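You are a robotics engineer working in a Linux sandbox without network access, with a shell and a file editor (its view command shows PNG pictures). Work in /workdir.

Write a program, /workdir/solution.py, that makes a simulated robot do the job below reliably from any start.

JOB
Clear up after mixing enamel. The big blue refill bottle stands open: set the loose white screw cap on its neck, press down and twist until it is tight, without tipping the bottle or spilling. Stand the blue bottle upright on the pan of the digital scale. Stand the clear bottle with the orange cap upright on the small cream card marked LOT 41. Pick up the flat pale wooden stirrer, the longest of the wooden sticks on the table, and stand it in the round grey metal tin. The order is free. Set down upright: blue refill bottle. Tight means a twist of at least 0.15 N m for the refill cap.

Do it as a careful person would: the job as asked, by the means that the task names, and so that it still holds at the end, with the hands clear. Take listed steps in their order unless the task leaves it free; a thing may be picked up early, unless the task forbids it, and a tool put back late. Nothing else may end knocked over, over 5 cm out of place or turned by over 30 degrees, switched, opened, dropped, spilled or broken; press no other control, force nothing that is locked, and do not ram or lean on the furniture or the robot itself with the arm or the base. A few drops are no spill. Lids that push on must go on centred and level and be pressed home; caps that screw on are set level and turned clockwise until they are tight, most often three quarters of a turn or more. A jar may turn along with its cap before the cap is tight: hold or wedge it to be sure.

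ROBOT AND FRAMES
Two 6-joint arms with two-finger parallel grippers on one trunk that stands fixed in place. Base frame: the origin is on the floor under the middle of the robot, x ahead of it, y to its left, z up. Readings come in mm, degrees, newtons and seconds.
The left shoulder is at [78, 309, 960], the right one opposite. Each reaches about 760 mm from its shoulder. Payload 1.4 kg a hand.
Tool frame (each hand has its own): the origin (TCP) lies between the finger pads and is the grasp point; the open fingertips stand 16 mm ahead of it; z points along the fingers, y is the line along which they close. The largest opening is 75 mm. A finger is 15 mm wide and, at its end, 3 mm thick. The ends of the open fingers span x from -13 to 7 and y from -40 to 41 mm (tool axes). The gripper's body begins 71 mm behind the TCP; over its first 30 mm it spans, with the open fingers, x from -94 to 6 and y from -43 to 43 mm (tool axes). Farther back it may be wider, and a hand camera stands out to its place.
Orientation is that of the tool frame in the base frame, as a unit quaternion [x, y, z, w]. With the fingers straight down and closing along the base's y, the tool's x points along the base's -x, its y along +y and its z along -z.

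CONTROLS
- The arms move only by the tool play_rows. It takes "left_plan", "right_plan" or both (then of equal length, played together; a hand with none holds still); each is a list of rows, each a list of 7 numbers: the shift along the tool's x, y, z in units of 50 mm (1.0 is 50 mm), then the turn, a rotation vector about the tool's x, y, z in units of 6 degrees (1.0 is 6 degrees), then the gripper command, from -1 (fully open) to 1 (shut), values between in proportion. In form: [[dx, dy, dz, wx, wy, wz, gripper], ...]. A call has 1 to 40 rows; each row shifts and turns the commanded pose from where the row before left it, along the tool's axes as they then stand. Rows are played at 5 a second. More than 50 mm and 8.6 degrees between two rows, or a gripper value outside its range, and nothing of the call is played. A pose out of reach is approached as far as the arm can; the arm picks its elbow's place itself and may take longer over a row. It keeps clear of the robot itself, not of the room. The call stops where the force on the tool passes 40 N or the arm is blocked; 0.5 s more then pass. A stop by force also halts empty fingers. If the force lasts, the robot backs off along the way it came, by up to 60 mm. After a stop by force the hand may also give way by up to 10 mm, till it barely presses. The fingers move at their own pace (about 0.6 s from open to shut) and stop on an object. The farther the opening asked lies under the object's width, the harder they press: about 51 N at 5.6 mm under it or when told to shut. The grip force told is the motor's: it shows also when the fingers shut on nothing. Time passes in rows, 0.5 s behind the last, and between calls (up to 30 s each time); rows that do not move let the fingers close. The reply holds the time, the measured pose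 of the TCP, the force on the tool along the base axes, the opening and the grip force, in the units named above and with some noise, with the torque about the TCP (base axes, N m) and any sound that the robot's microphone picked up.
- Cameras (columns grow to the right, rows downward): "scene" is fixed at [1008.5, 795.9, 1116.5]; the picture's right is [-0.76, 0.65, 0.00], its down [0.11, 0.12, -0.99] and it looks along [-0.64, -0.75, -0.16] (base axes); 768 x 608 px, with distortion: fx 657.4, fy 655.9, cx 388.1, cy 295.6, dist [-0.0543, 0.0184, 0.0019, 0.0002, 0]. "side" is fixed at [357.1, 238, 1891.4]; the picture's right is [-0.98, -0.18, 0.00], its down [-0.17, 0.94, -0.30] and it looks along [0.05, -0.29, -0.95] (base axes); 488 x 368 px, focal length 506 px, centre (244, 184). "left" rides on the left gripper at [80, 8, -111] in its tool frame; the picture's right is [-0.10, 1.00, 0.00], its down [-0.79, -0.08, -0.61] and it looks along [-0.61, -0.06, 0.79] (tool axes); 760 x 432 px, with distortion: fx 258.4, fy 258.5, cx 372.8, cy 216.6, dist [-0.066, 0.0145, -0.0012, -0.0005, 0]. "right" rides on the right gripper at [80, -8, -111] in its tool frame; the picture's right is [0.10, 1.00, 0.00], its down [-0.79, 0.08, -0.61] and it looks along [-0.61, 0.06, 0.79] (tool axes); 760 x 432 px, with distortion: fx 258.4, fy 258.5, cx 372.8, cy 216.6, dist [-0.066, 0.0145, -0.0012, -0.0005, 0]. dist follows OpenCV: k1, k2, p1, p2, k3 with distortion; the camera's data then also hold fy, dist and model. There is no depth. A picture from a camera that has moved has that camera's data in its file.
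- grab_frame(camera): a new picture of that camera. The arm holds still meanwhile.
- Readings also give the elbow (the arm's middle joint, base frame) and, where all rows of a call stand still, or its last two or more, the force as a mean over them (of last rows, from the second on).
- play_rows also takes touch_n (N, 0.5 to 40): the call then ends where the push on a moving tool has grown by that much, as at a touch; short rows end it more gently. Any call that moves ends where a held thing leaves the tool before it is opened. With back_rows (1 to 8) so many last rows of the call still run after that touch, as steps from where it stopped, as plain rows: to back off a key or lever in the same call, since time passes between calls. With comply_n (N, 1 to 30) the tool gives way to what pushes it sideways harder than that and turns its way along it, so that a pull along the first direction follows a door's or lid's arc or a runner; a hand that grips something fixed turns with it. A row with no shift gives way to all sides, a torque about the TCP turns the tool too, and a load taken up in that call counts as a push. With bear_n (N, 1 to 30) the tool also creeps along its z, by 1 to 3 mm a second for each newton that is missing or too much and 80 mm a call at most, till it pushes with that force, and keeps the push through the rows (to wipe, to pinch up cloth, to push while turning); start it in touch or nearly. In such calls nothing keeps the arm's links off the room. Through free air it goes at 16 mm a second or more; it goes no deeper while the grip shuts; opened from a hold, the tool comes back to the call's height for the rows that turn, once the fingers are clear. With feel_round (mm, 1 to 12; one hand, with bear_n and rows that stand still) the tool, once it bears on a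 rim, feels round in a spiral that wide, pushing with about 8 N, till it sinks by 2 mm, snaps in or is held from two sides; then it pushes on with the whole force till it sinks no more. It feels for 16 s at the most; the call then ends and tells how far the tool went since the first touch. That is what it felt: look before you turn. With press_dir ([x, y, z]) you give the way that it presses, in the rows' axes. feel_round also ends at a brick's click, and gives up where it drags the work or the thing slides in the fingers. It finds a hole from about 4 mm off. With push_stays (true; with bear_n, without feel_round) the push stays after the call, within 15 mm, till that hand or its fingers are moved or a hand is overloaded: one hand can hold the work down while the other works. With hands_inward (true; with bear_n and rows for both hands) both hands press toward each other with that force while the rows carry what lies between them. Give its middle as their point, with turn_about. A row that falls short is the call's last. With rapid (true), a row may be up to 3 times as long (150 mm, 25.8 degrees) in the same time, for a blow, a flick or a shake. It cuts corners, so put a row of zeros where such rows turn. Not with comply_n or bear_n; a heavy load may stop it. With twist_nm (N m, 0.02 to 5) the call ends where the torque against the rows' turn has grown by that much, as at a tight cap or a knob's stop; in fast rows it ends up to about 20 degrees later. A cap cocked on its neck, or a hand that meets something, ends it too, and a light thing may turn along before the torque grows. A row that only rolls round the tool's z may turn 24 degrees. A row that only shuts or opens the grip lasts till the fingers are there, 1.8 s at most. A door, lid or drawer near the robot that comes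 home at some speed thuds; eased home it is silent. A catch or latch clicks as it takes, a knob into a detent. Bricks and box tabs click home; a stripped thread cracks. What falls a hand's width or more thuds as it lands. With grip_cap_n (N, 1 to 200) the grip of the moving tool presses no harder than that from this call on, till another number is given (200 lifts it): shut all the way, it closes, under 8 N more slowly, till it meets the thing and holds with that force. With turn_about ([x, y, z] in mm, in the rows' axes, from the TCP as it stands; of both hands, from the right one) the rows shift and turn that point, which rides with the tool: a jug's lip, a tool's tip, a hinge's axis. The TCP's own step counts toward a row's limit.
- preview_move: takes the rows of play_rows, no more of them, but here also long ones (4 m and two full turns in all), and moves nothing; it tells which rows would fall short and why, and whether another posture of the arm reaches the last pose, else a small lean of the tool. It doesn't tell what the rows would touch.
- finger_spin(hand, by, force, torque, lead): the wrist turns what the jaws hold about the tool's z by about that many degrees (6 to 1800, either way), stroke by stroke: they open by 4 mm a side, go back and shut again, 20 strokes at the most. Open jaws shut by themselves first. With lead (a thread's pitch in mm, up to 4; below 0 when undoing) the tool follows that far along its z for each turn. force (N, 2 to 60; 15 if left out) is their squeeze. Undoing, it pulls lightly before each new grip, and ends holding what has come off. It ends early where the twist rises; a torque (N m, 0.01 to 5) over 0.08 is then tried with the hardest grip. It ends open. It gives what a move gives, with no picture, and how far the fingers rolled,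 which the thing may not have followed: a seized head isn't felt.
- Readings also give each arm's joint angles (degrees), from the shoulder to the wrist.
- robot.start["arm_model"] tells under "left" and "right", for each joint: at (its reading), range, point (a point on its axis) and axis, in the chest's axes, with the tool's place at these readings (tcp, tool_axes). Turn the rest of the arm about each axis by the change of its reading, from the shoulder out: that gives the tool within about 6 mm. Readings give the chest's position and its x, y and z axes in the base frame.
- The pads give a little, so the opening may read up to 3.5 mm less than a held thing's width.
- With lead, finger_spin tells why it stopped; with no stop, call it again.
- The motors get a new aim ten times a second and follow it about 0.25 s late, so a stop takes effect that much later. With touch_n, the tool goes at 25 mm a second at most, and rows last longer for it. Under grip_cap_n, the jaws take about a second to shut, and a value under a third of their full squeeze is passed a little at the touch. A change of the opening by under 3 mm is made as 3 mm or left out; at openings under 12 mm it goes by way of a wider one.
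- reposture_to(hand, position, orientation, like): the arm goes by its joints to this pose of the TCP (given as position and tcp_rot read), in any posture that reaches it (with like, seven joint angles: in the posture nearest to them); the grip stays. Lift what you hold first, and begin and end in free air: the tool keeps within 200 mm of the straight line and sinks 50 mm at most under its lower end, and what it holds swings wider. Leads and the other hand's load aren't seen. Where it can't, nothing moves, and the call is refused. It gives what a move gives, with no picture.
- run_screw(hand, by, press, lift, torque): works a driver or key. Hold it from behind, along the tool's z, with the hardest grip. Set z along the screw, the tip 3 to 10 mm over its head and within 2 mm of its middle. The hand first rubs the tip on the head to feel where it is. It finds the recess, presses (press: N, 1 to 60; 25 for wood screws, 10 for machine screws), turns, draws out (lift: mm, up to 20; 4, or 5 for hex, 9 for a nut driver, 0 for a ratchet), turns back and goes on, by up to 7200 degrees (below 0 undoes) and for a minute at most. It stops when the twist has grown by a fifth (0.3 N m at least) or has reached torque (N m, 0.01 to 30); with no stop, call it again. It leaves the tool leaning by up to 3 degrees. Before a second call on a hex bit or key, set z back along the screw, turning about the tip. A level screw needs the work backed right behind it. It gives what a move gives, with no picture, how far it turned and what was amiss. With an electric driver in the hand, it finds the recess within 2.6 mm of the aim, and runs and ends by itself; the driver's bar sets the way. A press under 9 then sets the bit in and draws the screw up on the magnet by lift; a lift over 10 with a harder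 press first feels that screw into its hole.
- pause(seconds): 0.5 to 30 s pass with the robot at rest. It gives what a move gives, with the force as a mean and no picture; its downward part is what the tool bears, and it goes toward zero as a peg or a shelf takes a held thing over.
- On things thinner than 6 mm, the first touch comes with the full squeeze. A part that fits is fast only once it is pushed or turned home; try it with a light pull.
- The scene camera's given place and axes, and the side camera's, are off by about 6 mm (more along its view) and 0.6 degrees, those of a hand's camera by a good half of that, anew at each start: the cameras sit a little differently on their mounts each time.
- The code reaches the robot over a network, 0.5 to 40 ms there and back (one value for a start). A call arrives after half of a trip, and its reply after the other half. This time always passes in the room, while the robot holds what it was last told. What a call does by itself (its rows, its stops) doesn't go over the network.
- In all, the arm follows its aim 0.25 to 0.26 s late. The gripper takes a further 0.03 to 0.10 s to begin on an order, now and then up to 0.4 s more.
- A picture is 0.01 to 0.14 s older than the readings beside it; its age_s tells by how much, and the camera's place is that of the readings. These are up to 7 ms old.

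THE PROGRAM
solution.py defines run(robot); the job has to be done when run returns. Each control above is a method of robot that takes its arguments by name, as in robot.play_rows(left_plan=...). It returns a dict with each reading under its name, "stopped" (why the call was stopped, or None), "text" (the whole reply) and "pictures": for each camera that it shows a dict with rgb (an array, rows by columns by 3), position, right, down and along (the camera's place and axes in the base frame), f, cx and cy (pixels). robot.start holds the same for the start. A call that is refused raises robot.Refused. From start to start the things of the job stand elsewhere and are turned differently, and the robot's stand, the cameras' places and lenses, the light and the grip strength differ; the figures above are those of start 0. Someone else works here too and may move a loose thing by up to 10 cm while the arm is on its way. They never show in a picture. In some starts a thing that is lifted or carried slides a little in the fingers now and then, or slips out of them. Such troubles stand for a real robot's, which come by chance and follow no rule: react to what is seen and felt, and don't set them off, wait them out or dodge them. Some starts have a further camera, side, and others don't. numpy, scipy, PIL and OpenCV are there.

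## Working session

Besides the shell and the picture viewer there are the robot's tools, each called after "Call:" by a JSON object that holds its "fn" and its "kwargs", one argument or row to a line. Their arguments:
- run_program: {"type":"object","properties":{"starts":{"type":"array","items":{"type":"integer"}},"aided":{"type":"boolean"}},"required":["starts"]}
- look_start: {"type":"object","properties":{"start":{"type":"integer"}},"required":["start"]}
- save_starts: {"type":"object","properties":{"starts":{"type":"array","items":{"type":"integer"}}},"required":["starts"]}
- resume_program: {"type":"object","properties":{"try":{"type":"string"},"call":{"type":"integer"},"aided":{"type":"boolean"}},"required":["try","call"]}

Start 0 reads:
time: 0.0
left_position: [277.0, 443.0, 1018.2]
left_tcp_rot: [-0.002, 1.0, 0.006, 0.001]
left_wrist_force: [-0.7, -0.3, 0.5]
left_ft_torque: [0.0, -0.01, 0.02]
left_gripper_width: 75.0
left_grip_force: 0.1
left_joint angles: [-28.4, 5.7, 0.0, 89.8, 84.0, 90.5, -28.2]
left_elbow: [101.0, 322.0, 1222.9]
right_position: [282.3, -173.9, 1020.8]
right_tcp_rot: [-0.001, 1.0, 0.0, -0.007]
right_wrist_force: [-0.2, -0.4, -0.6]
right_ft_torque: [-0.04, 0.01, -0.02]
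right_gripper_width: 75.0
right_grip_force: 0.1
right_joint angles: [25.2, 6.1, 0.0, 89.0, 85.6, 89.7, 25.1]
right_elbow: [104.0, -278.9, 1221.9]
chest position: [0.0, -0.1, 959.9]
chest axes: [[1.0, 0.0004, 0.0], [-0.0004, 1.0, 0.0], [0.0, 0.0, 1.0]]
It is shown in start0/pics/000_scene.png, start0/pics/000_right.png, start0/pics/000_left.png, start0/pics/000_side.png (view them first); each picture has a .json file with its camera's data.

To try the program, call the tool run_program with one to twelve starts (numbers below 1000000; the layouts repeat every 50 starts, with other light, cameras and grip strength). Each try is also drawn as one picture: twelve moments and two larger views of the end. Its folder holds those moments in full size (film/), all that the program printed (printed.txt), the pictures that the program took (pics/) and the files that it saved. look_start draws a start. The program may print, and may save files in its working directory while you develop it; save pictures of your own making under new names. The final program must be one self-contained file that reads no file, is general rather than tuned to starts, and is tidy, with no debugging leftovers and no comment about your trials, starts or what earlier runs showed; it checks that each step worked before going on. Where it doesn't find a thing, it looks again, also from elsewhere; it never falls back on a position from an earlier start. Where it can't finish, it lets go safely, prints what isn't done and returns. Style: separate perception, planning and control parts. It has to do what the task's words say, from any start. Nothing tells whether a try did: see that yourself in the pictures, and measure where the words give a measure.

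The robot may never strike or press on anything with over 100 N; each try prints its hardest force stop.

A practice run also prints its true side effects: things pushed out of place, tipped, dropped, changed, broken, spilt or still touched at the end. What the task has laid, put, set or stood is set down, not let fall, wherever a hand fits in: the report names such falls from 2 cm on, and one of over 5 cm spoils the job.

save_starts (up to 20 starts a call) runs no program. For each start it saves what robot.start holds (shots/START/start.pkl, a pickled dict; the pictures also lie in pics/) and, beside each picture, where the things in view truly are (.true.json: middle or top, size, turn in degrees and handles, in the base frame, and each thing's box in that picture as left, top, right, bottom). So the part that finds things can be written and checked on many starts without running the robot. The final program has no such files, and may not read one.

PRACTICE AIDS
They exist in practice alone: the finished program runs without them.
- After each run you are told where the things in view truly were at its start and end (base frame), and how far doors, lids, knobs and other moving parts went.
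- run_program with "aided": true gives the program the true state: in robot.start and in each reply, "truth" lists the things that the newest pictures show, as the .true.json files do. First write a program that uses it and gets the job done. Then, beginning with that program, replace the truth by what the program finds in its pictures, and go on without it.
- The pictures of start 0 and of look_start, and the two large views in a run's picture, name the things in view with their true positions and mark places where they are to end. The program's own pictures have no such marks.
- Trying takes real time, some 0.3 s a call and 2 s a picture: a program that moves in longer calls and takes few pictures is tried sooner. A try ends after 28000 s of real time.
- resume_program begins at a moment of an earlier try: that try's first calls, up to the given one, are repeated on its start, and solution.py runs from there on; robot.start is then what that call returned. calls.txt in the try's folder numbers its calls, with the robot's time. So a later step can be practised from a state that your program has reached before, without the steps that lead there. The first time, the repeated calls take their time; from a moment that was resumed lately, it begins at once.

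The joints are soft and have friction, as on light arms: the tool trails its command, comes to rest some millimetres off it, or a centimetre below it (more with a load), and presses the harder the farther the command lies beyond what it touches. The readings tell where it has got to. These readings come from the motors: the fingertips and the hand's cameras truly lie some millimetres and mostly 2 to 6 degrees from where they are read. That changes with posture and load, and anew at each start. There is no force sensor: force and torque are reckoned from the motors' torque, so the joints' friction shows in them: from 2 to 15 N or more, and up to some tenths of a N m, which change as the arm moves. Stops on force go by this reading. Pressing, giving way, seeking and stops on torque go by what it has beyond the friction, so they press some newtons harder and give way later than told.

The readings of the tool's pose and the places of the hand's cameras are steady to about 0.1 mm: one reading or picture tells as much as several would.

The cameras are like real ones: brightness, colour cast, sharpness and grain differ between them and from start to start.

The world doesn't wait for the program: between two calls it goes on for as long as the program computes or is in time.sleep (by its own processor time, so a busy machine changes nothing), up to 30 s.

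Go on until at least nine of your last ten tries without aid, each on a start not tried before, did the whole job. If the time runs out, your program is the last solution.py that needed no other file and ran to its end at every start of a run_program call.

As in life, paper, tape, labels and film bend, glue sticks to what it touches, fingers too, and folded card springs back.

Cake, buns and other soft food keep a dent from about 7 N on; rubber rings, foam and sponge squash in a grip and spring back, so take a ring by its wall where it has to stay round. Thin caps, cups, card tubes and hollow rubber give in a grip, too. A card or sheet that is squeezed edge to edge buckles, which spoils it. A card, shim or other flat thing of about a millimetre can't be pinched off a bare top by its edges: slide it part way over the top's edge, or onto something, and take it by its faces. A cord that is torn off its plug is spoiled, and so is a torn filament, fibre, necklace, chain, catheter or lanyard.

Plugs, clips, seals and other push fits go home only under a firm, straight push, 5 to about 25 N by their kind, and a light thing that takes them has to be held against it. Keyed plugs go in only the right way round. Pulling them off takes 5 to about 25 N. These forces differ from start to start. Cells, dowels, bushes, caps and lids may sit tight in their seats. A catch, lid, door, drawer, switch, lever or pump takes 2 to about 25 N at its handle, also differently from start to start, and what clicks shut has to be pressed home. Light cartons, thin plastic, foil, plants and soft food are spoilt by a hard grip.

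```bash
cd /workdir; ls -laR . | head -50; cat start0/pics/*.json; nproc; free -g; python3 -c "import cv2, numpy, scipy; print(cv2.__version__, numpy.__version__, scipy.__version__)"; pip list 2>/dev/null
```

```text
.:
total 16
drwxr-xr-x  4 agent agent 4096 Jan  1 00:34 .
drwxr-xr-x 22 root  root  4096 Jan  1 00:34 ..
drwxr-xr-x  2 agent agent 4096 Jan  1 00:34 pics
drwxr-xr-x  3 agent agent 4096 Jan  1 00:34 start0

./pics:
total 8
drwxr-xr-x 2 agent agent 4096 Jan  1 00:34 .
drwxr-xr-x 4 agent agent 4096 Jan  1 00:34 ..

./start0:
total 12
drwxr-xr-x 3 agent agent 4096 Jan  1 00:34 .
drwxr-xr-x 4 agent agent 4096 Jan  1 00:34 ..
drwxr-xr-x 2 agent agent 4096 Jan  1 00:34 pics

./start0/pics:
total 2008
drwxr-xr-x 2 agent agent   4096 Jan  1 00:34 .
drwxr-xr-x 3 agent agent   4096 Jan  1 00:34 ..
-rw-r--r-- 1 agent agent    274 Jan  1  1970 000_left.json
-rw-r--r-- 1 agent agent 504077 Jan  1  1970 000_left.png
-rw-r--r-- 1 agent agent    274 Jan  1  1970 000_right.json
-rw-r--r-- 1 agent agent 499164 Jan  1  1970 000_right.png
-rw-r--r-- 1 agent agent    275 Jan  1  1970 000_scene.json
-rw-r--r-- 1 agent agent 685363 Jan  1  1970 000_scene.png
-rw-r--r-- 1 agent agent    194 Jan  1  1970 000_side.json
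-rw-r--r-- 1 agent agent 332499 Jan  1  1970 000_side.png
{"position": [195.6, 450.1, 1129.1], "right": [0.0946, 0.9954, 0.0115], "down": [0.7849, -0.0817, 0.6142], "along": [0.6124, -0.049, -0.789], "f": 258.4, "cx": 372.8, "cy": 216.6, "fy": 258.5, "dist": [-0.066, 0.0145, -0.0012, -0.0005, 0], "model": "radial", "age_s": 0.038}{"position": [203.6, -181.8, 1132.7], "right": [-0.0987, 0.9951, 0.0009], "down": [0.7945, 0.0783, 0.6022], "along": [0.5992, 0.06, -0.7984], "f": 258.4, "cx": 372.8, "cy": 216.6, "fy": 258.5, "dist": [-0.066, 0.0145, -0.0012, -0.0005, 0], "model": "radial", "age_s": 0.041}{"position": [1008.5, 795.9, 1116.5], "right": [-0.7612, 0.6485, 0.0], "down": [0.1052, 0.1234, -0.9868], "along": [-0.6399, -0.7512, -0.1622], "f": 657.4, "cx": 388.1, "cy": 295.6, "fy": 655.9, "dist": [-0.0543, 0.0184, 0.0019, 0.0002, 0], "model": "radial", "age_s": 0.026}{"position": [357.1, 238.0, 1891.4], "right": [-0.984, -0.178, 0.0], "down": [-0.1698, 0.939, -0.2991], "along": [0.0532, -0.2943, -0.9542], "f": 505.5, "cx": 244.0, "cy": 184.0, "age_s": 0.015}2
               total        used        free      shared  buff/cache   available
Mem:               3           0           3           0           0           3
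Swap:              0           0           0
4.12.0 2.3.5 1.16.1
```

View /workdir/start0/pics/000_scene.png

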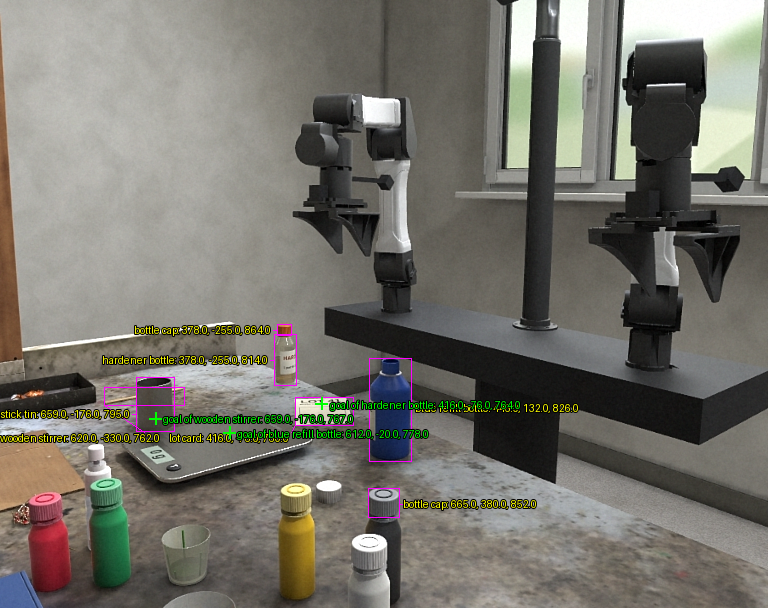

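View /workdir/start0/pics/000_right.png

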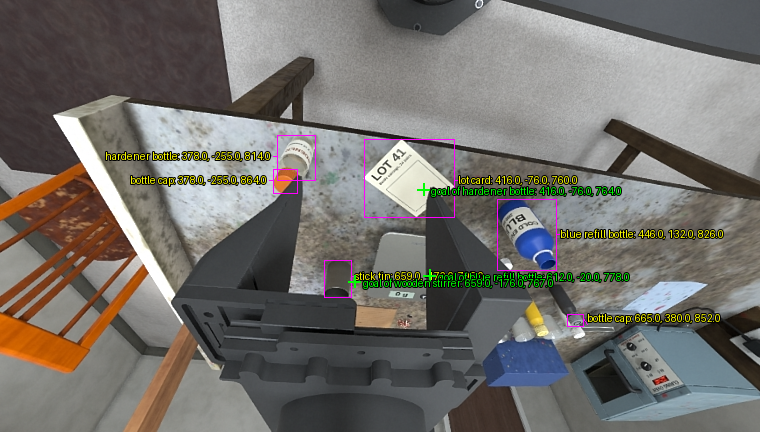

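View /workdir/start0/pics/000_left.png

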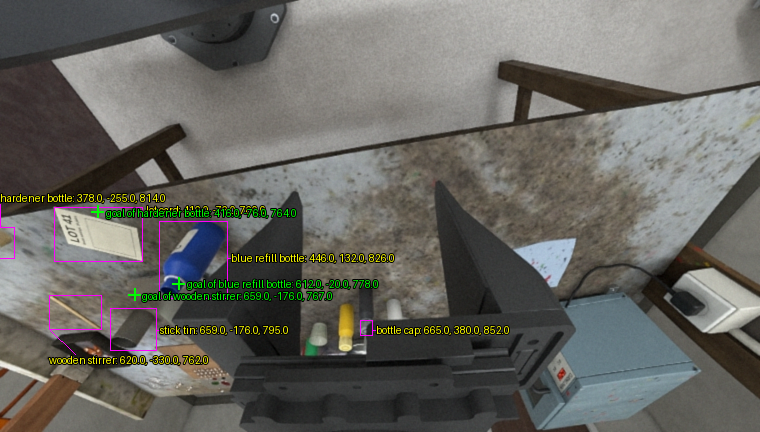

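View /workdir/start0/pics/000_side.png

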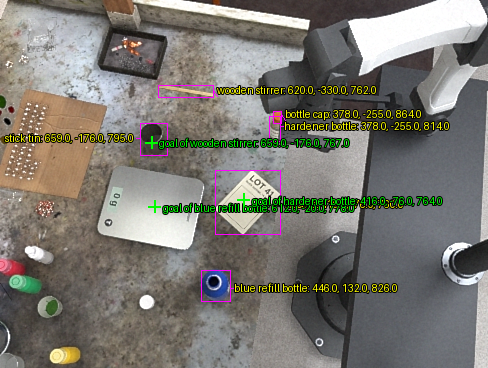

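Call:
{"fn": "save_starts", "kwargs": {
  "starts": [0,1,2,3,4,5,6,7,8,9,10,11,12,13,14,15,16,17,18,19]
}}

```text
shots/0: start.pkl, pics/000_scene.true.json, pics/000_right.true.json, pics/000_left.true.json, pics/000_side.true.json
shots/1: start.pkl, pics/000_scene.true.json, pics/000_right.true.json, pics/000_left.true.json, pics/000_side.true.json
shots/2: start.pkl, pics/000_scene.true.json, pics/000_right.true.json, pics/000_left.true.json, pics/000_side.true.json
shots/3: start.pkl, pics/000_scene.true.json, pics/000_right.true.json, pics/000_left.true.json, pics/000_side.true.json
shots/4: start.pkl, pics/000_scene.true.json, pics/000_right.true.json, pics/000_left.true.json, pics/000_side.true.json
shots/5: start.pkl, pics/000_scene.true.json, pics/000_right.true.json, pics/000_left.true.json, pics/000_side.true.json
shots/6: start.pkl, pics/000_scene.true.json, pics/000_right.true.json, pics/000_left.true.json, pics/000_side.true.json
shots/7: start.pkl, pics/000_scene.true.json, pics/000_right.true.json, pics/000_left.true.json, pics/000_side.true.json
shots/8: start.pkl, pics/000_scene.true.json, pics/000_right.true.json, pics/000_left.true.json, pics/000_side.true.json
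shots/9: start.pkl, pics/000_scene.true.json, pics/000_right.true.json, pics/000_left.true.json, pics/000_side.true.json
shots/10: start.pkl, pics/000_scene.true.json, pics/000_right.true.json, pics/000_left.true.json, pics/000_side.true.json
shots/11: start.pkl, pics/000_scene.true.json, pics/000_right.true.json, pics/000_left.true.json, pics/000_side.true.json
shots/12: start.pkl, pics/000_scene.true.json, pics/000_right.true.json, pics/000_left.true.json, pics/000_side.true.json
shots/13: start.pkl, pics/000_scene.true.json, pics/000_right.true.json, pics/000_left.true.json, pics/000_side.true.json
shots/14: start.pkl, pics/000_scene.true.json, pics/000_right.true.json, pics/000_left.true.json, pics/000_side.true.json
shots/15: start.pkl, pics/000_scene.true.json, pics/000_right.true.json, pics/000_left.true.json, pics/000_side.true.json
shots/16: start.pkl, pics/000_scene.true.json, pics/000_right.true.json, pics/000_left.true.json, pics/000_side.true.json
shots/17: start.pkl, pics/000_scene.true.json, pics/000_right.true.json, pics/000_left.true.json, pics/000_side.true.json
shots/18: start.pkl, pics/000_scene.true.json, pics/000_right.true.json, pics/000_left.true.json, pics/000_side.true.json
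shots/19: start.pkl, pics/000_scene.true.json, pics/000_right.true.json, pics/000_left.true.json, pics/000_side.true.json
```

```bash
cd /workdir; ls shots/0 shots/0/pics; for f in shots/0/pics/*.true.json; do echo $f; cat $f; echo; done; python3 -c "
import pickle
d=pickle.load(open('shots/0/start.pkl','rb'))
for k,v in d.items():
    if k=='pictures':
        for c,p in v.items(): print(c,{a:(b if a!='rgb' else b.shape) for a,b in p.items()})
    else: print(k,v)
"
```

```text
shots/0:
pics
start.pkl

shots/0/pics:
000_left.json
000_left.png
000_left.true.json
000_right.json
000_right.png
000_right.true.json
000_scene.json
000_scene.png
000_scene.true.json
000_side.json
000_side.png
000_side.true.json
shots/0/pics/000_left.true.json
{"time_s": 0.0, "things": [{"name": "blue refill bottle", "centre": [446.0, 132.0, 826.0], "size": [56.0, 56.0, 133.0], "yaw": -4.0, "tilt": 0, "foot_top_z": [760.0, 893.0], "box": [159, 221, 227, 298]}, {"name": "digital scale pan", "top": [612.0, -20.0, 778.0], "size": [146.0, 140.0], "yaw": 90.0}, {"name": "hardener bottle", "centre": [378.0, -255.0, 814.0], "size": [38.0, 38.0, 108.0], "yaw": -133.0, "tilt": 0, "foot_top_z": [760.0, 868.0], "box": [-18, 227, 14, 258]}, {"name": "lot card", "centre": [416.0, -76.0, 760.0], "size": [90.0, 130.0, 1.0], "yaw": 148.0, "tilt": 0, "foot_top_z": [760.0, 761.0], "box": [54, 207, 142, 261]}, {"name": "wooden stirrer", "centre": [620.0, -330.0, 762.0], "size": [9.0, 4.0, 140.0], "yaw": 90.0, "tilt": 90, "foot_top_z": [760.0, 764.0], "box": [49, 295, 101, 329]}, {"name": "stick tin", "centre": [659.0, -176.0, 795.0], "size": [52.0, 52.0, 70.0], "yaw": -31.0, "tilt": 0, "foot_top_z": [760.0, 830.0], "box": [110, 308, 156, 350]}, {"name": "bottle cap", "centre": [378.0, -255.0, 864.0], "size": [27.0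, 27.0, 15.0], "yaw": -133.0, "tilt": 0, "foot_top_z": [856.0, 871.0]}, {"name": "bottle cap", "centre": [665.0, 380.0, 852.0], "size": [27.0, 27.0, 15.0], "yaw": 90.0, "tilt": 0, "foot_top_z": [844.0, 859.0], "box": [360, 320, 372, 335]}]}
shots/0/pics/000_right.true.json
{"time_s": 0.0, "things": [{"name": "blue refill bottle", "centre": [446.0, 132.0, 826.0], "size": [56.0, 56.0, 133.0], "yaw": -4.0, "tilt": 0, "foot_top_z": [760.0, 893.0], "box": [497, 199, 556, 270]}, {"name": "digital scale pan", "top": [612.0, -20.0, 778.0], "size": [146.0, 140.0], "yaw": 90.0}, {"name": "hardener bottle", "centre": [378.0, -255.0, 814.0], "size": [38.0, 38.0, 108.0], "yaw": -133.0, "tilt": 0, "foot_top_z": [760.0, 868.0], "box": [277, 135, 315, 180]}, {"name": "lot card", "centre": [416.0, -76.0, 760.0], "size": [90.0, 130.0, 1.0], "yaw": 148.0, "tilt": 0, "foot_top_z": [760.0, 761.0], "box": [364, 139, 454, 217]}, {"name": "wooden stirrer", "centre": [620.0, -330.0, 762.0], "size": [9.0, 4.0, 140.0], "yaw": 90.0, "tilt": 90, "foot_top_z": [760.0, 764.0]}, {"name": "stick tin", "centre": [659.0, -176.0, 795.0], "size": [52.0, 52.0, 70.0], "yaw": -31.0, "tilt": 0, "foot_top_z": [760.0, 830.0], "box": [324, 260, 351, 297]}, {"name": "bottle cap", "centre": [378.0, -255.0, 864.0], "size": [27.0, 27.0, 15.0], "yaw": -133.0, "tilt": 0, "foot_top_z": [856.0, 871.0], "box": [273, 169, 297, 193]}, {"name": "bottle cap", "centre": [665.0, 380.0, 852.0], "size": [27.0, 27.0, 15.0], "yaw": 90.0, "tilt": 0, "foot_top_z": [844.0, 859.0], "box": [567, 314, 583, 326]}]}
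shots/0/pics/000_scene.true.json
{"time_s": 0.0, "things": [{"name": "blue refill bottle", "centre": [446.0, 132.0, 826.0], "size": [56.0, 56.0, 133.0], "yaw": -4.0, "tilt": 0, "foot_top_z": [760.0, 893.0], "box": [369, 358, 411, 461]}, {"name": "digital scale pan", "top": [612.0, -20.0, 778.0], "size": [146.0, 140.0], "yaw": 90.0}, {"name": "hardener bottle", "centre": [378.0, -255.0, 814.0], "size": [38.0, 38.0, 108.0], "yaw": -133.0, "tilt": 0, "foot_top_z": [760.0, 868.0], "box": [274, 334, 296, 385]}, {"name": "lot card", "centre": [416.0, -76.0, 760.0], "size": [90.0, 130.0, 1.0], "yaw": 148.0, "tilt": 0, "foot_top_z": [760.0, 761.0], "box": [295, 397, 353, 425]}, {"name": "wooden stirrer", "centre": [620.0, -330.0, 762.0], "size": [9.0, 4.0, 140.0], "yaw": 90.0, "tilt": 90, "foot_top_z": [760.0, 764.0], "box": [104, 387, 184, 405]}, {"name": "stick tin", "centre": [659.0, -176.0, 795.0], "size": [52.0, 52.0, 70.0], "yaw": -31.0, "tilt": 0, "foot_top_z": [760.0, 830.0], "box": [136, 377, 174, 431]}, {"name": "bottle cap", "centre": [378.0, -255.0, 864.0], "size": [27.0, 27.0, 15.0], "yaw": -133.0, "tilt": 0, "foot_top_z": [856.0, 871.0], "box": [277, 324, 291, 335]}, {"name": "bottle cap", "centre": [665.0, 380.0, 852.0], "size": [27.0, 27.0, 15.0], "yaw": 90.0, "tilt": 0, "foot_top_z": [844.0, 859.0], "box": [368, 488, 399, 517]}]}
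shots/0/pics/000_side.true.json
{"time_s": 0.0, "things": [{"name": "blue refill bottle", "centre": [446.0, 132.0, 826.0], "size": [56.0, 56.0, 133.0], "yaw": -4.0, "tilt": 0, "foot_top_z": [760.0, 893.0], "box": [201, 270, 230, 301]}, {"name": "digital scale pan", "top": [612.0, -20.0, 778.0], "size": [146.0, 140.0], "yaw": 90.0}, {"name": "hardener bottle", "centre": [378.0, -255.0, 814.0], "size": [38.0, 38.0, 108.0], "yaw": -133.0, "tilt": 0, "foot_top_z": [760.0, 868.0], "box": [269, 116, 280, 141]}, {"name": "lot card", "centre": [416.0, -76.0, 760.0], "size": [90.0, 130.0, 1.0], "yaw": 148.0, "tilt": 0, "foot_top_z": [760.0, 761.0], "box": [215, 170, 280, 234]}, {"name": "wooden stirrer", "centre": [620.0, -330.0, 762.0], "size": [9.0, 4.0, 140.0], "yaw": 90.0, "tilt": 90, "foot_top_z": [760.0, 764.0], "box": [158, 85, 213, 97]}, {"name": "stick tin", "centre": [659.0, -176.0, 795.0], "size": [52.0, 52.0, 70.0], "yaw": -31.0, "tilt": 0, "foot_top_z": [760.0, 830.0], "box": [140, 123, 167, 155]}, {"name": "bottle cap", "centre": [378.0, -255.0, 864.0], "size": [27.0, 27.0, 15.0], "yaw": -133.0, "tilt": 0, "foot_top_z": [856.0, 871.0], "box": [273, 111, 281, 123]}, {"name": "bottle cap", "centre": [665.0, 380.0, 852.0], "size": [27.0, 27.0, 15.0], "yaw": 90.0, "tilt": 0, "foot_top_z": [844.0, 859.0]}]}
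stopped None
text time: 0.0
left_position: [277.0, 443.0, 1018.2]
left_tcp_rot: [-0.002, 1.0, 0.006, 0.001]
left_wrist_force: [-0.7, -0.3, 0.5]
left_ft_torque: [0.0, -0.01, 0.02]
left_gripper_width: 75.0
left_grip_force: 0.1
left_joint angles: [-28.4, 5.7, 0.0, 89.8, 84.0, 90.5, -28.2]
left_elbow: [101.0, 322.0, 1222.9]
right_position: [282.3, -173.9, 1020.8]
right_tcp_rot: [-0.001, 1.0, 0.0, -0.007]
right_wrist_force: [-0.2, -0.4, -0.6]
right_ft_torque: [-0.04, 0.01, -0.02]
right_gripper_width: 75.0
right_grip_force: 0.1
right_joint angles: [25.2, 6.1, 0.0, 89.0, 85.6, 89.7, 25.1]
right_elbow: [104.0, -278.9, 1221.9]
chest position: [0.0, -0.1, 959.9]
chest axes: [[1.0, 0.0004, 0.0], [-0.0004, 1.0, 0.0], [0.0, 0.0, 1.0]]
time 0.0
left_position [277.0, 443.0, 1018.2]
left_tcp_rot [-0.002, 1.0, 0.006, 0.001]
left_wrist_force [-0.7, -0.3, 0.5]
left_ft_torque [0.0, -0.01, 0.02]
left_gripper_width 75.0
left_grip_force 0.1
left_joint angles [-28.4, 5.7, 0.0, 89.8, 84.0, 90.5, -28.2]
left_elbow [101.0, 322.0, 1222.9]
right_position [282.3, -173.9, 1020.8]
right_tcp_rot [-0.001, 1.0, 0.0, -0.007]
right_wrist_force [-0.2, -0.4, -0.6]
right_ft_torque [-0.04, 0.01, -0.02]
right_gripper_width 75.0
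right_grip_force 0.1
right_joint angles [25.2, 6.1, 0.0, 89.0, 85.6, 89.7, 25.1]
right_elbow [104.0, -278.9, 1221.9]
chest position [0.0, -0.1, 959.9]
chest axes [[1.0, 0.0004, 0.0], [-0.0004, 1.0, 0.0], [0.0, 0.0, 1.0]]
scene {'position': array([1008.5,  795.9, 1116.5]), 'right': array([-0.7612,  0.6485,  0.    ]), 'down': array([ 0.1052,  0.1234, -0.9868]), 'along': array([-0.6399, -0.7512, -0.1622]), 'f': 657.4, 'cx': 388.1, 'cy': 295.6, 'fy': 655.9, 'dist': array([-0.0543,  0.0184,  0.0019,  0.0002,  0.    ]), 'model': 'radial', 'age_s': 0.026, 'rgb': (608, 768, 3)}
right {'position': array([ 203.6, -181.8, 1132.7]), 'right': array([-9.870e-02,  9.951e-01,  9.000e-04]), 'down': array([0.7945, 0.0783, 0.6022]), 'along': array([ 0.5992,  0.06  , -0.7984]), 'f': 258.4, 'cx': 372.8, 'cy': 216.6, 'fy': 258.5, 'dist': array([-0.066 ,  0.0145, -0.0012, -0.0005,  0.    ]), 'model': 'radial', 'age_s': 0.041, 'rgb': (432, 760, 3)}
left {'position': array([ 195.6,  450.1, 1129.1]), 'right': array([0.0946, 0.9954, 0.0115]), 'down': array([ 0.7849, -0.0817,  0.6142]), 'along': array([ 0.6124, -0.049 , -0.789 ]), 'f': 258.4, 'cx': 372.8, 'cy': 216.6, 'fy': 258.5, 'dist': array([-0.066 ,  0.0145, -0.0012, -0.0005,  0.    ]), 'model': 'radial', 'age_s': 0.038, 'rgb': (432, 760, 3)}
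side {'position': array([ 357.1,  238. , 1891.4]), 'right': array([-0.984, -0.178,  0.   ]), 'down': array([-0.1698,  0.939 , -0.2991]), 'along': array([ 0.0532, -0.2943, -0.9542]), 'f': 505.5, 'cx': 244.0, 'cy': 184.0, 'age_s': 0.015, 'rgb': (368, 488, 3)}
arm_model {'left': {'at': [-28.43, 5.7, 0.0, 89.85, 84.01, 90.51, -28.24], 'range': [[-148.0, 173.0], [-88.0, 118.0], [0.0, 0.0], [2.0, 175.0], [-88.0, 88.0], [2.0, 178.0], [-118.0, 118.0]], 'point': [[60.0, 300.0, -40.9], [77.6, 309.5, 0.0], [77.6, 309.5, 0.0], [100.7, 322.0, 262.7], [320.2, 440.8, 298.7], [355.4, 459.9, 225.0], [320.8, 441.5, 189.4]], 'axis': [[0.0, 0.0, -1.0], [-0.4761, 0.8794, 0.0], [0.0, 0.0, 0.0], [-0.4761, 0.8794, 0.0], [-0.4761, 0.8794, 0.0], [0.8794, 0.4761, 0.0076], [-0.0025, -0.0114, 0.9999]], 'slides': [False, False, False, False, False, False, False], 'tcp': [277.1, 442.9, 58.3], 'tool_axes': [[-1.0, -0.0034, -0.0025], [-0.0034, 0.9999, 0.0114], [0.0025, 0.0114, -0.9999]]}, 'right': {'at': [25.19, 6.11, 0.0, 88.97, 85.63, 89.69, 25.07], 'range': [[-148.0, 173.0], [-88.0, 118.0], [0.0, 0.0], [2.0, 175.0], [-88.0, 88.0], [2.0, 178.0], [-118.0, 118.0]], 'point': [[60.0, -300.0, -40.9], [78.1, -291.5, 0.0], [78.1, -291.5, 0.0], [103.5, -279.5, 262.5], [329.2, -173.4, 300.5], [364.1, -157.0, 226.1], [327.9, -173.8, 191.3]], 'axis': [[0.0, 0.0, 1.0], [-0.4257, 0.9049, 0.0], [0.0, 0.0, 0.0], [-0.4257, 0.9049, 0.0], [-0.4257, 0.9049, 0.0], [-0.9048, -0.4256, 0.0125], [-0.0135, -0.0005, -0.9999]], 'slides': [False, False, False, False, False, False, False], 'tcp': [282.1, -173.9, 60.9], 'tool_axes': [[-0.9999, -0.0022, 0.0135], [-0.0022, 1.0, -0.0004], [-0.0135, -0.0005, -0.9999]]}}
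```

Call:
{"fn": "save_starts", "kwargs": {
  "starts": [20,21,22,23,24,25,26,27,28,29,30,31,32,33,34,35,36,37,38,39]
}}

```text
shots/20: start.pkl, pics/000_scene.true.json, pics/000_right.true.json, pics/000_left.true.json, pics/000_side.true.json
shots/21: start.pkl, pics/000_scene.true.json, pics/000_right.true.json, pics/000_left.true.json, pics/000_side.true.json
shots/22: start.pkl, pics/000_scene.true.json, pics/000_right.true.json, pics/000_left.true.json, pics/000_side.true.json
shots/23: start.pkl, pics/000_scene.true.json, pics/000_right.true.json, pics/000_left.true.json, pics/000_side.true.json
shots/24: start.pkl, pics/000_scene.true.json, pics/000_right.true.json, pics/000_left.true.json, pics/000_side.true.json
shots/25: start.pkl, pics/000_scene.true.json, pics/000_right.true.json, pics/000_left.true.json, pics/000_side.true.json
shots/26: start.pkl, pics/000_scene.true.json, pics/000_right.true.json, pics/000_left.true.json, pics/000_side.true.json
shots/27: start.pkl, pics/000_scene.true.json, pics/000_right.true.json, pics/000_left.true.json, pics/000_side.true.json
shots/28: start.pkl, pics/000_scene.true.json, pics/000_right.true.json, pics/000_left.true.json, pics/000_side.true.json
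shots/29: start.pkl, pics/000_scene.true.json, pics/000_right.true.json, pics/000_left.true.json, pics/000_side.true.json
shots/30: start.pkl, pics/000_scene.true.json, pics/000_right.true.json, pics/000_left.true.json, pics/000_side.true.json
shots/31: start.pkl, pics/000_scene.true.json, pics/000_right.true.json, pics/000_left.true.json, pics/000_side.true.json
shots/32: start.pkl, pics/000_scene.true.json, pics/000_right.true.json, pics/000_left.true.json, pics/000_side.true.json
shots/33: start.pkl, pics/000_scene.true.json, pics/000_right.true.json, pics/000_left.true.json, pics/000_side.true.json
shots/34: start.pkl, pics/000_scene.true.json, pics/000_right.true.json, pics/000_left.true.json, pics/000_side.true.json
shots/35: start.pkl, pics/000_scene.true.json, pics/000_right.true.json, pics/000_left.true.json, pics/000_side.true.json
shots/36: start.pkl, pics/000_scene.true.json, pics/000_right.true.json, pics/000_left.true.json, pics/000_side.true.json
shots/37: start.pkl, pics/000_scene.true.json, pics/000_right.true.json, pics/000_left.true.json, pics/000_side.true.json
shots/38: start.pkl, pics/000_scene.true.json, pics/000_right.true.json, pics/000_left.true.json, pics/000_side.true.json
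shots/39: start.pkl, pics/000_scene.true.json, pics/000_right.true.json, pics/000_left.true.json, pics/000_side.true.json
```

```bash
cd /workdir; mkdir -p tools view; cat > tools/summ.py <<'E'
import pickle, json, glob, sys, os
import numpy as np
for s in sorted(int(x) for x in os.listdir('shots')):
    d=pickle.load(open(f'shots/{s}/start.pkl','rb'))
    th={}
    for f in glob.glob(f'shots/{s}/pics/*.true.json'):
        for t in json.load(open(f))['things']:
            k=(t['name'],tuple(t.get('centre',t.get('top'))))
            th[k]=t
    print(s, list(d['pictures']), 'scene',d['pictures']['scene']['position'], d['pictures']['scene']['along'], d['pictures']['scene']['rgb'].shape, 'chest',d['chest position'], d['left_position'], d['right_position'], d['pictures']['left']['rgb'].shape,d['pictures']['left']['f'])
    for k in sorted(th): print('    ',k[0],k[1],th[k]['size'],th[k]['yaw'])
E
python3 tools/summ.py | head -190
```

```text
0 ['scene', 'right', 'left', 'side'] scene [1008.5  795.9 1116.5] [-0.6399 -0.7512 -0.1622] (608, 768, 3) chest [0.0, -0.1, 959.9] [277.0, 443.0, 1018.2] [282.3, -173.9, 1020.8] (432, 760, 3) 258.4
     blue refill bottle (446.0, 132.0, 826.0) [56.0, 56.0, 133.0] -4.0
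     bottle cap (378.0, -255.0, 864.0) [27.0, 27.0, 15.0] -133.0
     bottle cap (665.0, 380.0, 852.0) [27.0, 27.0, 15.0] 90.0
     digital scale pan (612.0, -20.0, 778.0) [146.0, 140.0] 90.0
     hardener bottle (378.0, -255.0, 814.0) [38.0, 38.0, 108.0] -133.0
     lot card (416.0, -76.0, 760.0) [90.0, 130.0, 1.0] 148.0
     stick tin (659.0, -176.0, 795.0) [52.0, 52.0, 70.0] -31.0
     wooden stirrer (620.0, -330.0, 762.0) [9.0, 4.0, 140.0] 90.0
1 ['scene', 'right', 'left', 'side'] scene [ -523.2 -1135.4  1439.2] [ 0.6272  0.6491 -0.4305] (608, 768, 3) chest [-0.0, -0.0, 959.8] [307.4, 297.9, 1020.8] [270.3, -285.9, 1020.7] (432, 760, 3) 258.4
     blue refill bottle (397.0, -97.0, 826.0) [56.0, 56.0, 133.0] -171.0
     bottle cap (166.0, -466.0, 864.0) [27.0, 27.0, 15.0] -17.0
     digital scale (396.0, -424.0, 769.0) [170.0, 220.0, 18.0] 45.0
     digital scale pan (383.0, -412.0, 778.0) [146.0, 140.0] 45.0Traceback (most recent call last):
  File "/workdir/tools/summ.py", line 11, in <module>
    for k in sorted(th): print('    ',k[0],k[1],th[k]['size'],th[k]['yaw'])
                                                ~~~~~^^^^^^^^
KeyError: 'size'
```

Call:
{"fn": "save_starts", "kwargs": {
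  "starts": [40,41,42,43,44,45,46,47,48,49]
}}

```text
shots/40: start.pkl, pics/000_scene.true.json, pics/000_right.true.json, pics/000_left.true.json, pics/000_side.true.json
shots/41: start.pkl, pics/000_scene.true.json, pics/000_right.true.json, pics/000_left.true.json, pics/000_side.true.json
shots/42: start.pkl, pics/000_scene.true.json, pics/000_right.true.json, pics/000_left.true.json, pics/000_side.true.json
shots/43: start.pkl, pics/000_scene.true.json, pics/000_right.true.json, pics/000_left.true.json, pics/000_side.true.json
shots/44: start.pkl, pics/000_scene.true.json, pics/000_right.true.json, pics/000_left.true.json, pics/000_side.true.json
shots/45: start.pkl, pics/000_scene.true.json, pics/000_right.true.json, pics/000_left.true.json, pics/000_side.true.json
shots/46: start.pkl, pics/000_scene.true.json, pics/000_right.true.json, pics/000_left.true.json, pics/000_side.true.json
shots/47: start.pkl, pics/000_scene.true.json, pics/000_right.true.json, pics/000_left.true.json, pics/000_side.true.json
shots/48: start.pkl, pics/000_scene.true.json, pics/000_right.true.json, pics/000_left.true.json, pics/000_side.true.json
shots/49: start.pkl, pics/000_scene.true.json, pics/000_right.true.json, pics/000_left.true.json, pics/000_side.true.json
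```

```bash
cd /workdir; sed -i "s/th\[k\]\['size'\],th\[k\]\['yaw'\]/th[k].get('size',th[k]),th[k].get('yaw')/" tools/summ.py; python3 tools/summ.py | head -150
```

```text
0 ['scene', 'right', 'left', 'side'] scene [1008.5  795.9 1116.5] [-0.6399 -0.7512 -0.1622] (608, 768, 3) chest [0.0, -0.1, 959.9] [277.0, 443.0, 1018.2] [282.3, -173.9, 1020.8] (432, 760, 3) 258.4
     blue refill bottle (446.0, 132.0, 826.0) [56.0, 56.0, 133.0] -4.0
     bottle cap (378.0, -255.0, 864.0) [27.0, 27.0, 15.0] -133.0
     bottle cap (665.0, 380.0, 852.0) [27.0, 27.0, 15.0] 90.0
     digital scale pan (612.0, -20.0, 778.0) [146.0, 140.0] 90.0
     hardener bottle (378.0, -255.0, 814.0) [38.0, 38.0, 108.0] -133.0
     lot card (416.0, -76.0, 760.0) [90.0, 130.0, 1.0] 148.0
     stick tin (659.0, -176.0, 795.0) [52.0, 52.0, 70.0] -31.0
     wooden stirrer (620.0, -330.0, 762.0) [9.0, 4.0, 140.0] 90.0
1 ['scene', 'right', 'left', 'side'] scene [ -523.2 -1135.4  1439.2] [ 0.6272  0.6491 -0.4305] (608, 768, 3) chest [-0.0, -0.0, 959.8] [307.4, 297.9, 1020.8] [270.3, -285.9, 1020.7] (432, 760, 3) 258.4
     blue refill bottle (397.0, -97.0, 826.0) [56.0, 56.0, 133.0] -171.0
     bottle cap (166.0, -466.0, 864.0) [27.0, 27.0, 15.0] -17.0
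     digital scale (396.0, -424.0, 769.0) [170.0, 220.0, 18.0] 45.0
     digital scale pan (383.0, -412.0, 778.0) [146.0, 140.0] 45.0
     digital scale tare button (496.0, -446.0, 779.0) {'name': 'digital scale tare button', 'centre': [496.0, -446.0, 779.0], 'handles': [[496.0, -446.0, 781.0]], 'moves': 'slides', 'axis': [0.0, 0.0, -1.0], 'now': -0.0, 'shut_open': [0.0, 2.0], 'box': [47, 253, 58, 260]} None
     hardener bottle (166.0, -466.0, 814.0) [38.0, 38.0, 108.0] -17.0
     lot card (269.0, -255.0, 760.0) [90.0, 130.0, 1.0] -150.0
     refill cap (516.0, -247.0, 768.0) [30.0, 30.0, 16.0] 45.0
     spray button (651.0, -458.0, 861.0) {'name': 'spray button', 'centre': [651.0, -458.0, 861.0], 'moves': 'slides', 'axis': [0.0, 0.0, -1.0], 'now': -0.0, 'shut_open': [0.0, 5.0], 'box': [64, 326, 77, 336]} None
     stick tin (334.0, -594.0, 795.0) [52.0, 52.0, 70.0] -68.0
     wooden stirrer (170.0, -636.0, 762.0) [9.0, 4.0, 140.0] 45.0
2 ['scene', 'right', 'left', 'side'] scene [1074.2  409.5 1089. ] [-0.809  -0.5633 -0.168 ] (608, 768, 3) chest [-0.1, 0.0, 960.0] [260.6, 84.5, 1021.2] [298.9, -155.4, 1024.3] (432, 760, 3) 258.4
     blue refill bottle (340.0, 120.0, 826.0) [56.0, 56.0, 133.0] 6.0
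     bottle cap (282.0, -235.0, 864.0) [27.0, 27.0, 15.0] 95.0
     digital scale (530.0, 30.0, 769.0) [170.0, 220.0, 18.0] 90.0
     digital scale pan (512.0, 30.0, 778.0) [146.0, 140.0] 90.0
     digital scale tare button (616.0, 85.0, 779.0) {'name': 'digital scale tare button', 'centre': [616.0, 85.0, 779.0], 'handles': [[616.0, 85.0, 781.0]], 'moves': 'slides', 'axis': [0.0, 0.0, -1.0], 'now': -0.0, 'shut_open': [0.0, 2.0], 'box': [394, 261, 402, 267]} None
     hardener bottle (282.0, -235.0, 814.0) [38.0, 38.0, 108.0] 95.0
     lot card (309.0, -34.0, 760.0) [90.0, 130.0, 1.0] 7.0
     refill cap (490.0, 240.0, 768.0) [30.0, 30.0, 16.0] 90.0
     stick tin (625.0, -183.0, 795.0) [52.0, 52.0, 70.0] -75.0
     wooden stirrer (520.0, -280.0, 762.0) [9.0, 4.0, 140.0] 90.0
3 ['scene', 'right', 'left', 'side'] scene [ 191.8 -786.  1116.4] [ 0.2771  0.9316 -0.2352] (608, 768, 3) chest [0.1, 0.0, 960.2] [239.3, 489.2, 1019.6] [265.6, -62.3, 1021.3] (432, 760, 3) 258.4
     black enamel bottle (565.0, 480.0, 808.0) [32.0, 32.0, 96.0] 90.0
     blue refill bottle (429.0, 273.0, 826.0) [56.0, 56.0, 133.0] -178.0
     bottle cap (419.0, -174.0, 864.0) [27.0, 27.0, 15.0] -86.0
     bottle cap (565.0, 480.0, 852.0) [27.0, 27.0, 15.0] 90.0
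     bottle cap (620.0, 425.0, 852.0) [27.0, 27.0, 15.0] 90.0
     bottle cap (625.0, 535.0, 852.0) [27.0, 27.0, 15.0] 90.0
     digital scale (530.0, 80.0, 769.0) [170.0, 220.0, 18.0] 90.0
     digital scale pan (512.0, 80.0, 778.0) [146.0, 140.0] 90.0
     hardener bottle (419.0, -174.0, 814.0) [38.0, 38.0, 108.0] -86.0
     lot card (306.0, 54.0, 760.0) [90.0, 130.0, 1.0] 48.0
     refill cap (490.0, 290.0, 768.0) [30.0, 30.0, 16.0] 90.0
     stick tin (520.0, -92.0, 795.0) [52.0, 52.0, 70.0] 112.0
     white enamel bottle (625.0, 535.0, 808.0) [32.0, 32.0, 96.0] 90.0
     wooden stirrer (520.0, -230.0, 762.0) [9.0, 4.0, 140.0] 90.0
     yellow enamel bottle (620.0, 425.0, 808.0) [32.0, 32.0, 96.0] 90.0
4 ['scene', 'right', 'left', 'side'] scene [1288.3 -194.4 1133.1] [-0.9263  0.2669 -0.2661] (608, 768, 3) chest [0.0, -0.1, 959.9] [238.4, 488.7, 1019.7] [266.5, -57.6, 1021.4] (432, 760, 3) 258.4
     blue refill bottle (469.0, 331.0, 826.0) [56.0, 56.0, 133.0] -66.0
     bottle cap (578.0, -196.0, 864.0) [27.0, 27.0, 15.0] 177.0
     digital scale pan (612.0, 80.0, 778.0) [146.0, 140.0] 90.0
     hardener bottle (578.0, -196.0, 814.0) [38.0, 38.0, 108.0] 177.0
     lot card (434.0, 47.0, 760.0) [90.0, 130.0, 1.0] 175.0
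     stick tin (633.0, -57.0, 795.0) [52.0, 52.0, 70.0] 152.0
     wooden stirrer (620.0, -230.0, 762.0) [9.0, 4.0, 140.0] 90.0
5 ['scene', 'right', 'left', 'side'] scene [1475.3 -460.  1229.3] [-0.9082  0.3154 -0.2751] (608, 768, 3) chest [0.1, 0.1, 959.9] [306.6, 299.9, 1021.4] [309.0, -244.4, 1021.5] (432, 760, 3) 258.4
     black enamel bottle (565.0, 380.0, 808.0) [32.0, 32.0, 96.0] 90.0
     blue refill bottle (389.0, 115.0, 826.0) [56.0, 56.0, 133.0] -7.0
     bottle cap (320.0, -344.0, 864.0) [27.0, 27.0, 15.0] 28.0
     bottle cap (565.0, 380.0, 852.0) [27.0, 27.0, 15.0] 90.0
     bottle cap (620.0, 325.0, 852.0) [27.0, 27.0, 15.0] 90.0
     bottle cap (625.0, 435.0, 852.0) [27.0, 27.0, 15.0] 90.0
     cigarette butt (625.0, -390.0, 767.0) [24.0, 8.0, 6.0] -20.0
     digital scale (530.0, -20.0, 769.0) [170.0, 220.0, 18.0] 90.0
     digital scale pan (512.0, -20.0, 778.0) [146.0, 140.0] 90.0
     hardener bottle (320.0, -344.0, 814.0) [38.0, 38.0, 108.0] 28.0
     lot card (403.0, -207.0, 760.0) [90.0, 130.0, 1.0] -13.0
     refill cap (490.0, 190.0, 768.0) [30.0, 30.0, 16.0] 90.0
     stick tin (539.0, -212.0, 795.0) [52.0, 52.0, 70.0] 121.0
     white enamel bottle (625.0, 435.0, 808.0) [32.0, 32.0, 96.0] 90.0
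     wooden stirrer (520.0, -330.0, 762.0) [9.0, 4.0, 140.0] 90.0
     yellow enamel bottle (620.0, 325.0, 808.0) [32.0, 32.0, 96.0] 90.0
6 ['scene', 'right', 'left', 'side'] scene [1324.2  -90.7 1174.7] [-0.9395  0.1529 -0.3064] (608, 768, 3) chest [0.2, -0.1, 960.0] [243.1, 484.2, 1018.6] [260.1, -85.3, 1021.0] (432, 760, 3) 258.4
     blue refill bottle (478.0, 317.0, 826.0) [56.0, 56.0, 133.0] 16.0
     bottle cap (608.0, -99.0, 864.0) [27.0, 27.0, 15.0] -122.0
     digital scale pan (612.0, 80.0, 778.0) [146.0, 140.0] 90.0
     hardener bottle (608.0, -99.0, 814.0) [38.0, 38.0, 108.0] -122.0
     lot card (413.0, -58.0, 760.0) [90.0, 130.0, 1.0] 146.0
     stick tin (720.0, -123.0, 795.0) [52.0, 52.0, 70.0] 29.0
     wooden stirrer (620.0, -230.0, 762.0) [9.0, 4.0, 140.0] 90.0
7 ['scene', 'right', 'left', 'side'] scene [ 725.9 -701.4 1191. ] [-0.337   0.8601 -0.383 ] (608, 768, 3) chest [-0.0, -0.1, 960.0] [238.4, 490.2, 1020.6] [264.4, -62.1, 1021.4] (432, 760, 3) 258.4
     black enamel bottle (615.0, 480.0, 808.0) [32.0, 32.0, 96.0] 90.0
     blue refill bottle (444.0, 310.0, 826.0) [56.0, 56.0, 133.0] -142.0
     bottle cap (378.0, -154.0, 864.0) [27.0, 27.0, 15.0] -44.0
     bottle cap (615.0, 480.0, 852.0) [27.0, 27.0, 15.0] 90.0
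     digital scale (580.0, 80.0, 769.0) [170.0, 220.0, 18.0] 90.0
     digital scale pan (562.0, 80.0, 778.0) [146.0, 140.0] 90.0
     hardener bottle (378.0, -154.0, 814.0) [38.0, 38.0, 108.0] -44.0
     lot card (349.0, 69.0, 760.0) [90.0, 130.0, 1.0] -17.0
     refill cap (540.0, 290.0, 768.0) [30.0, 30.0, 16.0] 90.0
     stick tin (689.0, -116.0, 795.0) [52.0, 52.0, 70.0] 72.0
     wooden stirrer (570.0, -230.0, 762.0) [9.0, 4.0, 140.0] 90.0
8 ['scene', 'right', 'left', 'side'] scene [ 594.8 -800.  1200.1] [-0.1587  0.9125 -0.3772] (608, 768, 3) chest [0.1, -0.1, 960.0] [290.5, 162.6, 1021.3] [296.6, -152.0, 1021.3] (432, 760, 3) 258.4
     blue refill bottle (601.0, 202.0, 826.0) [56.0, 56.0, 133.0] 14.0
     bottle cap (353.0, -152.0, 864.0) [27.0, 27.0, 15.0] -58.0
     digital scale (580.0, 30.0, 769.0) [170.0, 220.0, 18.0] 90.0
     digital scale pan (562.0, 30.0, 778.0) [146.0, 140.0] 90.0
     hardener bottle (353.0, -152.0, 814.0) [38.0, 38.0, 108.0] -58.0
     lot card (390.0, -20.0, 760.0) [90.0, 130.0, 1.0] 158.0
     refill cap (540.0, 240.0, 768.0) [30.0, 30.0, 16.0] 90.0
     stick tin (705.0, -135.0, 795.0) [52.0, 52.0, 70.0] -72.0
     wooden stirrer (570.0, -280.0, 762.0) [9.0, 4.0, 140.0] 90.0
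9 ['scene', 'right', 'left', 'side'] scene [  324.8 -1043.4  1398.9] [ 0.1359  0.9039 -0.4055] (608, 768, 3) chest [-0.1, -0.0, 960.1] [240.4, 486.5, 1019.8] [256.9, -94.1, 1021.3] (432, 760, 3) 258.4
     blue refill bottle (450.0, 332.0, 826.0) [56.0, 56.0, 133.0] 81.0
     bottle cap (376.0, -68.0, 864.0) [27.0, 27.0, 15.0] 162.0
     digital scale pan (612.0, 80.0, 778.0) [146.0, 140.0] 90.0
     hardener bottle (376.0, -68.0, 814.0) [38.0, 38.0, 108.0] 162.0
     lot card (509.0, -151.0, 760.0) [90.0, 130.0, 1.0] 111.0
     stick tin (710.0, -66.0, 795.0) [52.0, 52.0, 70.0] 138.0
     wooden stirrer (620.0, -230.0, 762.0) [9.0, 4.0, 140.0] 90.0
10 ['scene', 'right', 'left', 'side'] scene [ 111.5 -718.8 1266.5] [ 0.488   0.7738 -0.4039] (608, 768, 3) chest [-0.0, -0.0, 959.9] [264.0, 458.4, 1019.7] [259.4, -87.1, 1021.4] (432, 760, 3) 258.4
     black enamel bottle (615.0, 430.0, 808.0) [32.0, 32.0, 96.0] 90.0
     blue refill bottle (607.0, 208.0, 826.0) [56.0, 56.0, 133.0] -45.0
     bottle cap (437.0, -215.0, 864.0) [27.0, 27.0, 15.0] -119.0
     bottle cap (615.0, 430.0, 852.0) [27.0, 27.0, 15.0] 90.0
     bottle cap (670.0, 375.0, 852.0) [27.0, 27.0, 15.0] 90.0
     bottle cap (675.0, 485.0, 852.0) [27.0, 27.0, 15.0] 90.0
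     digital scale (580.0, 30.0, 769.0) [170.0, 220.0, 18.0] 90.0
     digital scale pan (562.0, 30.0, 778.0) [146.0, 140.0] 90.0
     hardener bottle (437.0, -215.0, 814.0) [38.0, 38.0, 108.0] -119.0
     lot card (376.0, -26.0, 760.0) [90.0, 130.0, 1.0] 168.0
     refill cap (540.0, 240.0, 768.0) [30.0, 30.0, 16.0] 90.0
     stick tin (683.0, -227.0, 795.0) [52.0, 52.0, 70.0] -75.0
     wooden stirrer (570.0, -280.0, 762.0) [9.0, 4.0, 140.0] 90.0
11 ['scene', 'right', 'left', 'side'] scene [1267.3  347.8 1209.3] [-0.8999 -0.3199 -0.2965] (608, 768, 3) chest [0.1, 0.0, 960.0] [269.0, 458.8, 1020.6] [297.0, -150.6, 1021.0] (432, 760, 3) 258.4
     black enamel bottle (615.0, 430.0, 808.0) [32.0, 32.0, 96.0] 90.0
     blue refill bottle (495.0, 167.0, 826.0) [56.0, 56.0, 133.0] 1.0
     bottle cap (533.0, -213.0, 864.0) [27.0, 27.0, 15.0] 147.0
     bottle cap (615.0, 430.0, 852.0) [27.0, 27.0, 15.0] 90.0
     bottle cap (670.0, 375.0, 852.0) [27.0, 27.0, 15.0] 90.0
     bottle cap (675.0, 485.0, 852.0) [27.0, 27.0, 15.0] 90.0
     digital scale (580.0, 30.0, 769.0) [170.0, 220.0, 18.0] 90.0
     digital scale pan (562.0, 30.0, 778.0) [146.0, 140.0] 90.0
     hardener bottle (533.0, -213.0, 814.0) [38.0, 38.0, 108.0] 147.0
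     lot card (368.0, -61.0, 760.0) [90.0, 130.0, 1.0] 27.0
     refill cap (540.0, 240.0, 768.0) [30.0, 30.0, 16.0] 90.0
     stick tin (703.0, -206.0, 795.0) [52.0, 52.0, 70.0] -6.0
     wooden stirrer (570.0, -280.0, 762.0) [9.0, 4.0, 140.0] 90.0
12 ['scene', 'right', 'left', 'side'] scene [1238.3 -297.  1188.5] [-0.8896  0.3011 -0.3435] (608, 768, 3) chest [-0.0, 0.2, 960.0] [276.3, 442.8, 1019.7] [251.0, -110.1, 1021.9] (432, 760, 3) 258.4
     black enamel bottle (615.0, 380.0, 808.0) [32.0, 32.0, 96.0] 90.0
     blue refill bottle (419.0, 220.0, 826.0) [56.0, 56.0, 133.0] 132.0
     bottle cap (372.0, -279.0, 864.0) [27.0, 27.0, 15.0] -13.0
     bottle cap (615.0, 380.0, 852.0) [27.0, 27.0, 15.0] 90.0
     bottle cap (670.0, 325.0, 852.0) [27.0, 27.0, 15.0] 90.0
     bottle cap (675.0, 435.0, 852.0) [27.0, 27.0, 15.0] 90.0
     digital scale (580.0, -20.0, 769.0) [170.0, 220.0, 18.0] 90.0
     digital scale pan (562.0, -20.0, 778.0) [146.0, 140.0] 90.0
     hardener bottle (372.0, -279.0, 814.0) [38.0, 38.0, 108.0] -13.0
     lot card (350.0, -118.0, 760.0) [90.0, 130.0, 1.0] 23.0Traceback (most recent call last):
  File "/workdir/tools/summ.py", line 11, in <module>
    for k in sorted(th): print('    ',k[0],k[1],th[k].get('size',th[k]),th[k].get('yaw'))
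                         ~~~~~^^^^^^^^^^^^^^^^^^^^^^^^^^^^^^^^^^^^^^^^^^^^^^^^^^^^^^^^^^^
BrokenPipeError: [Errno 32] Broken pipe
```

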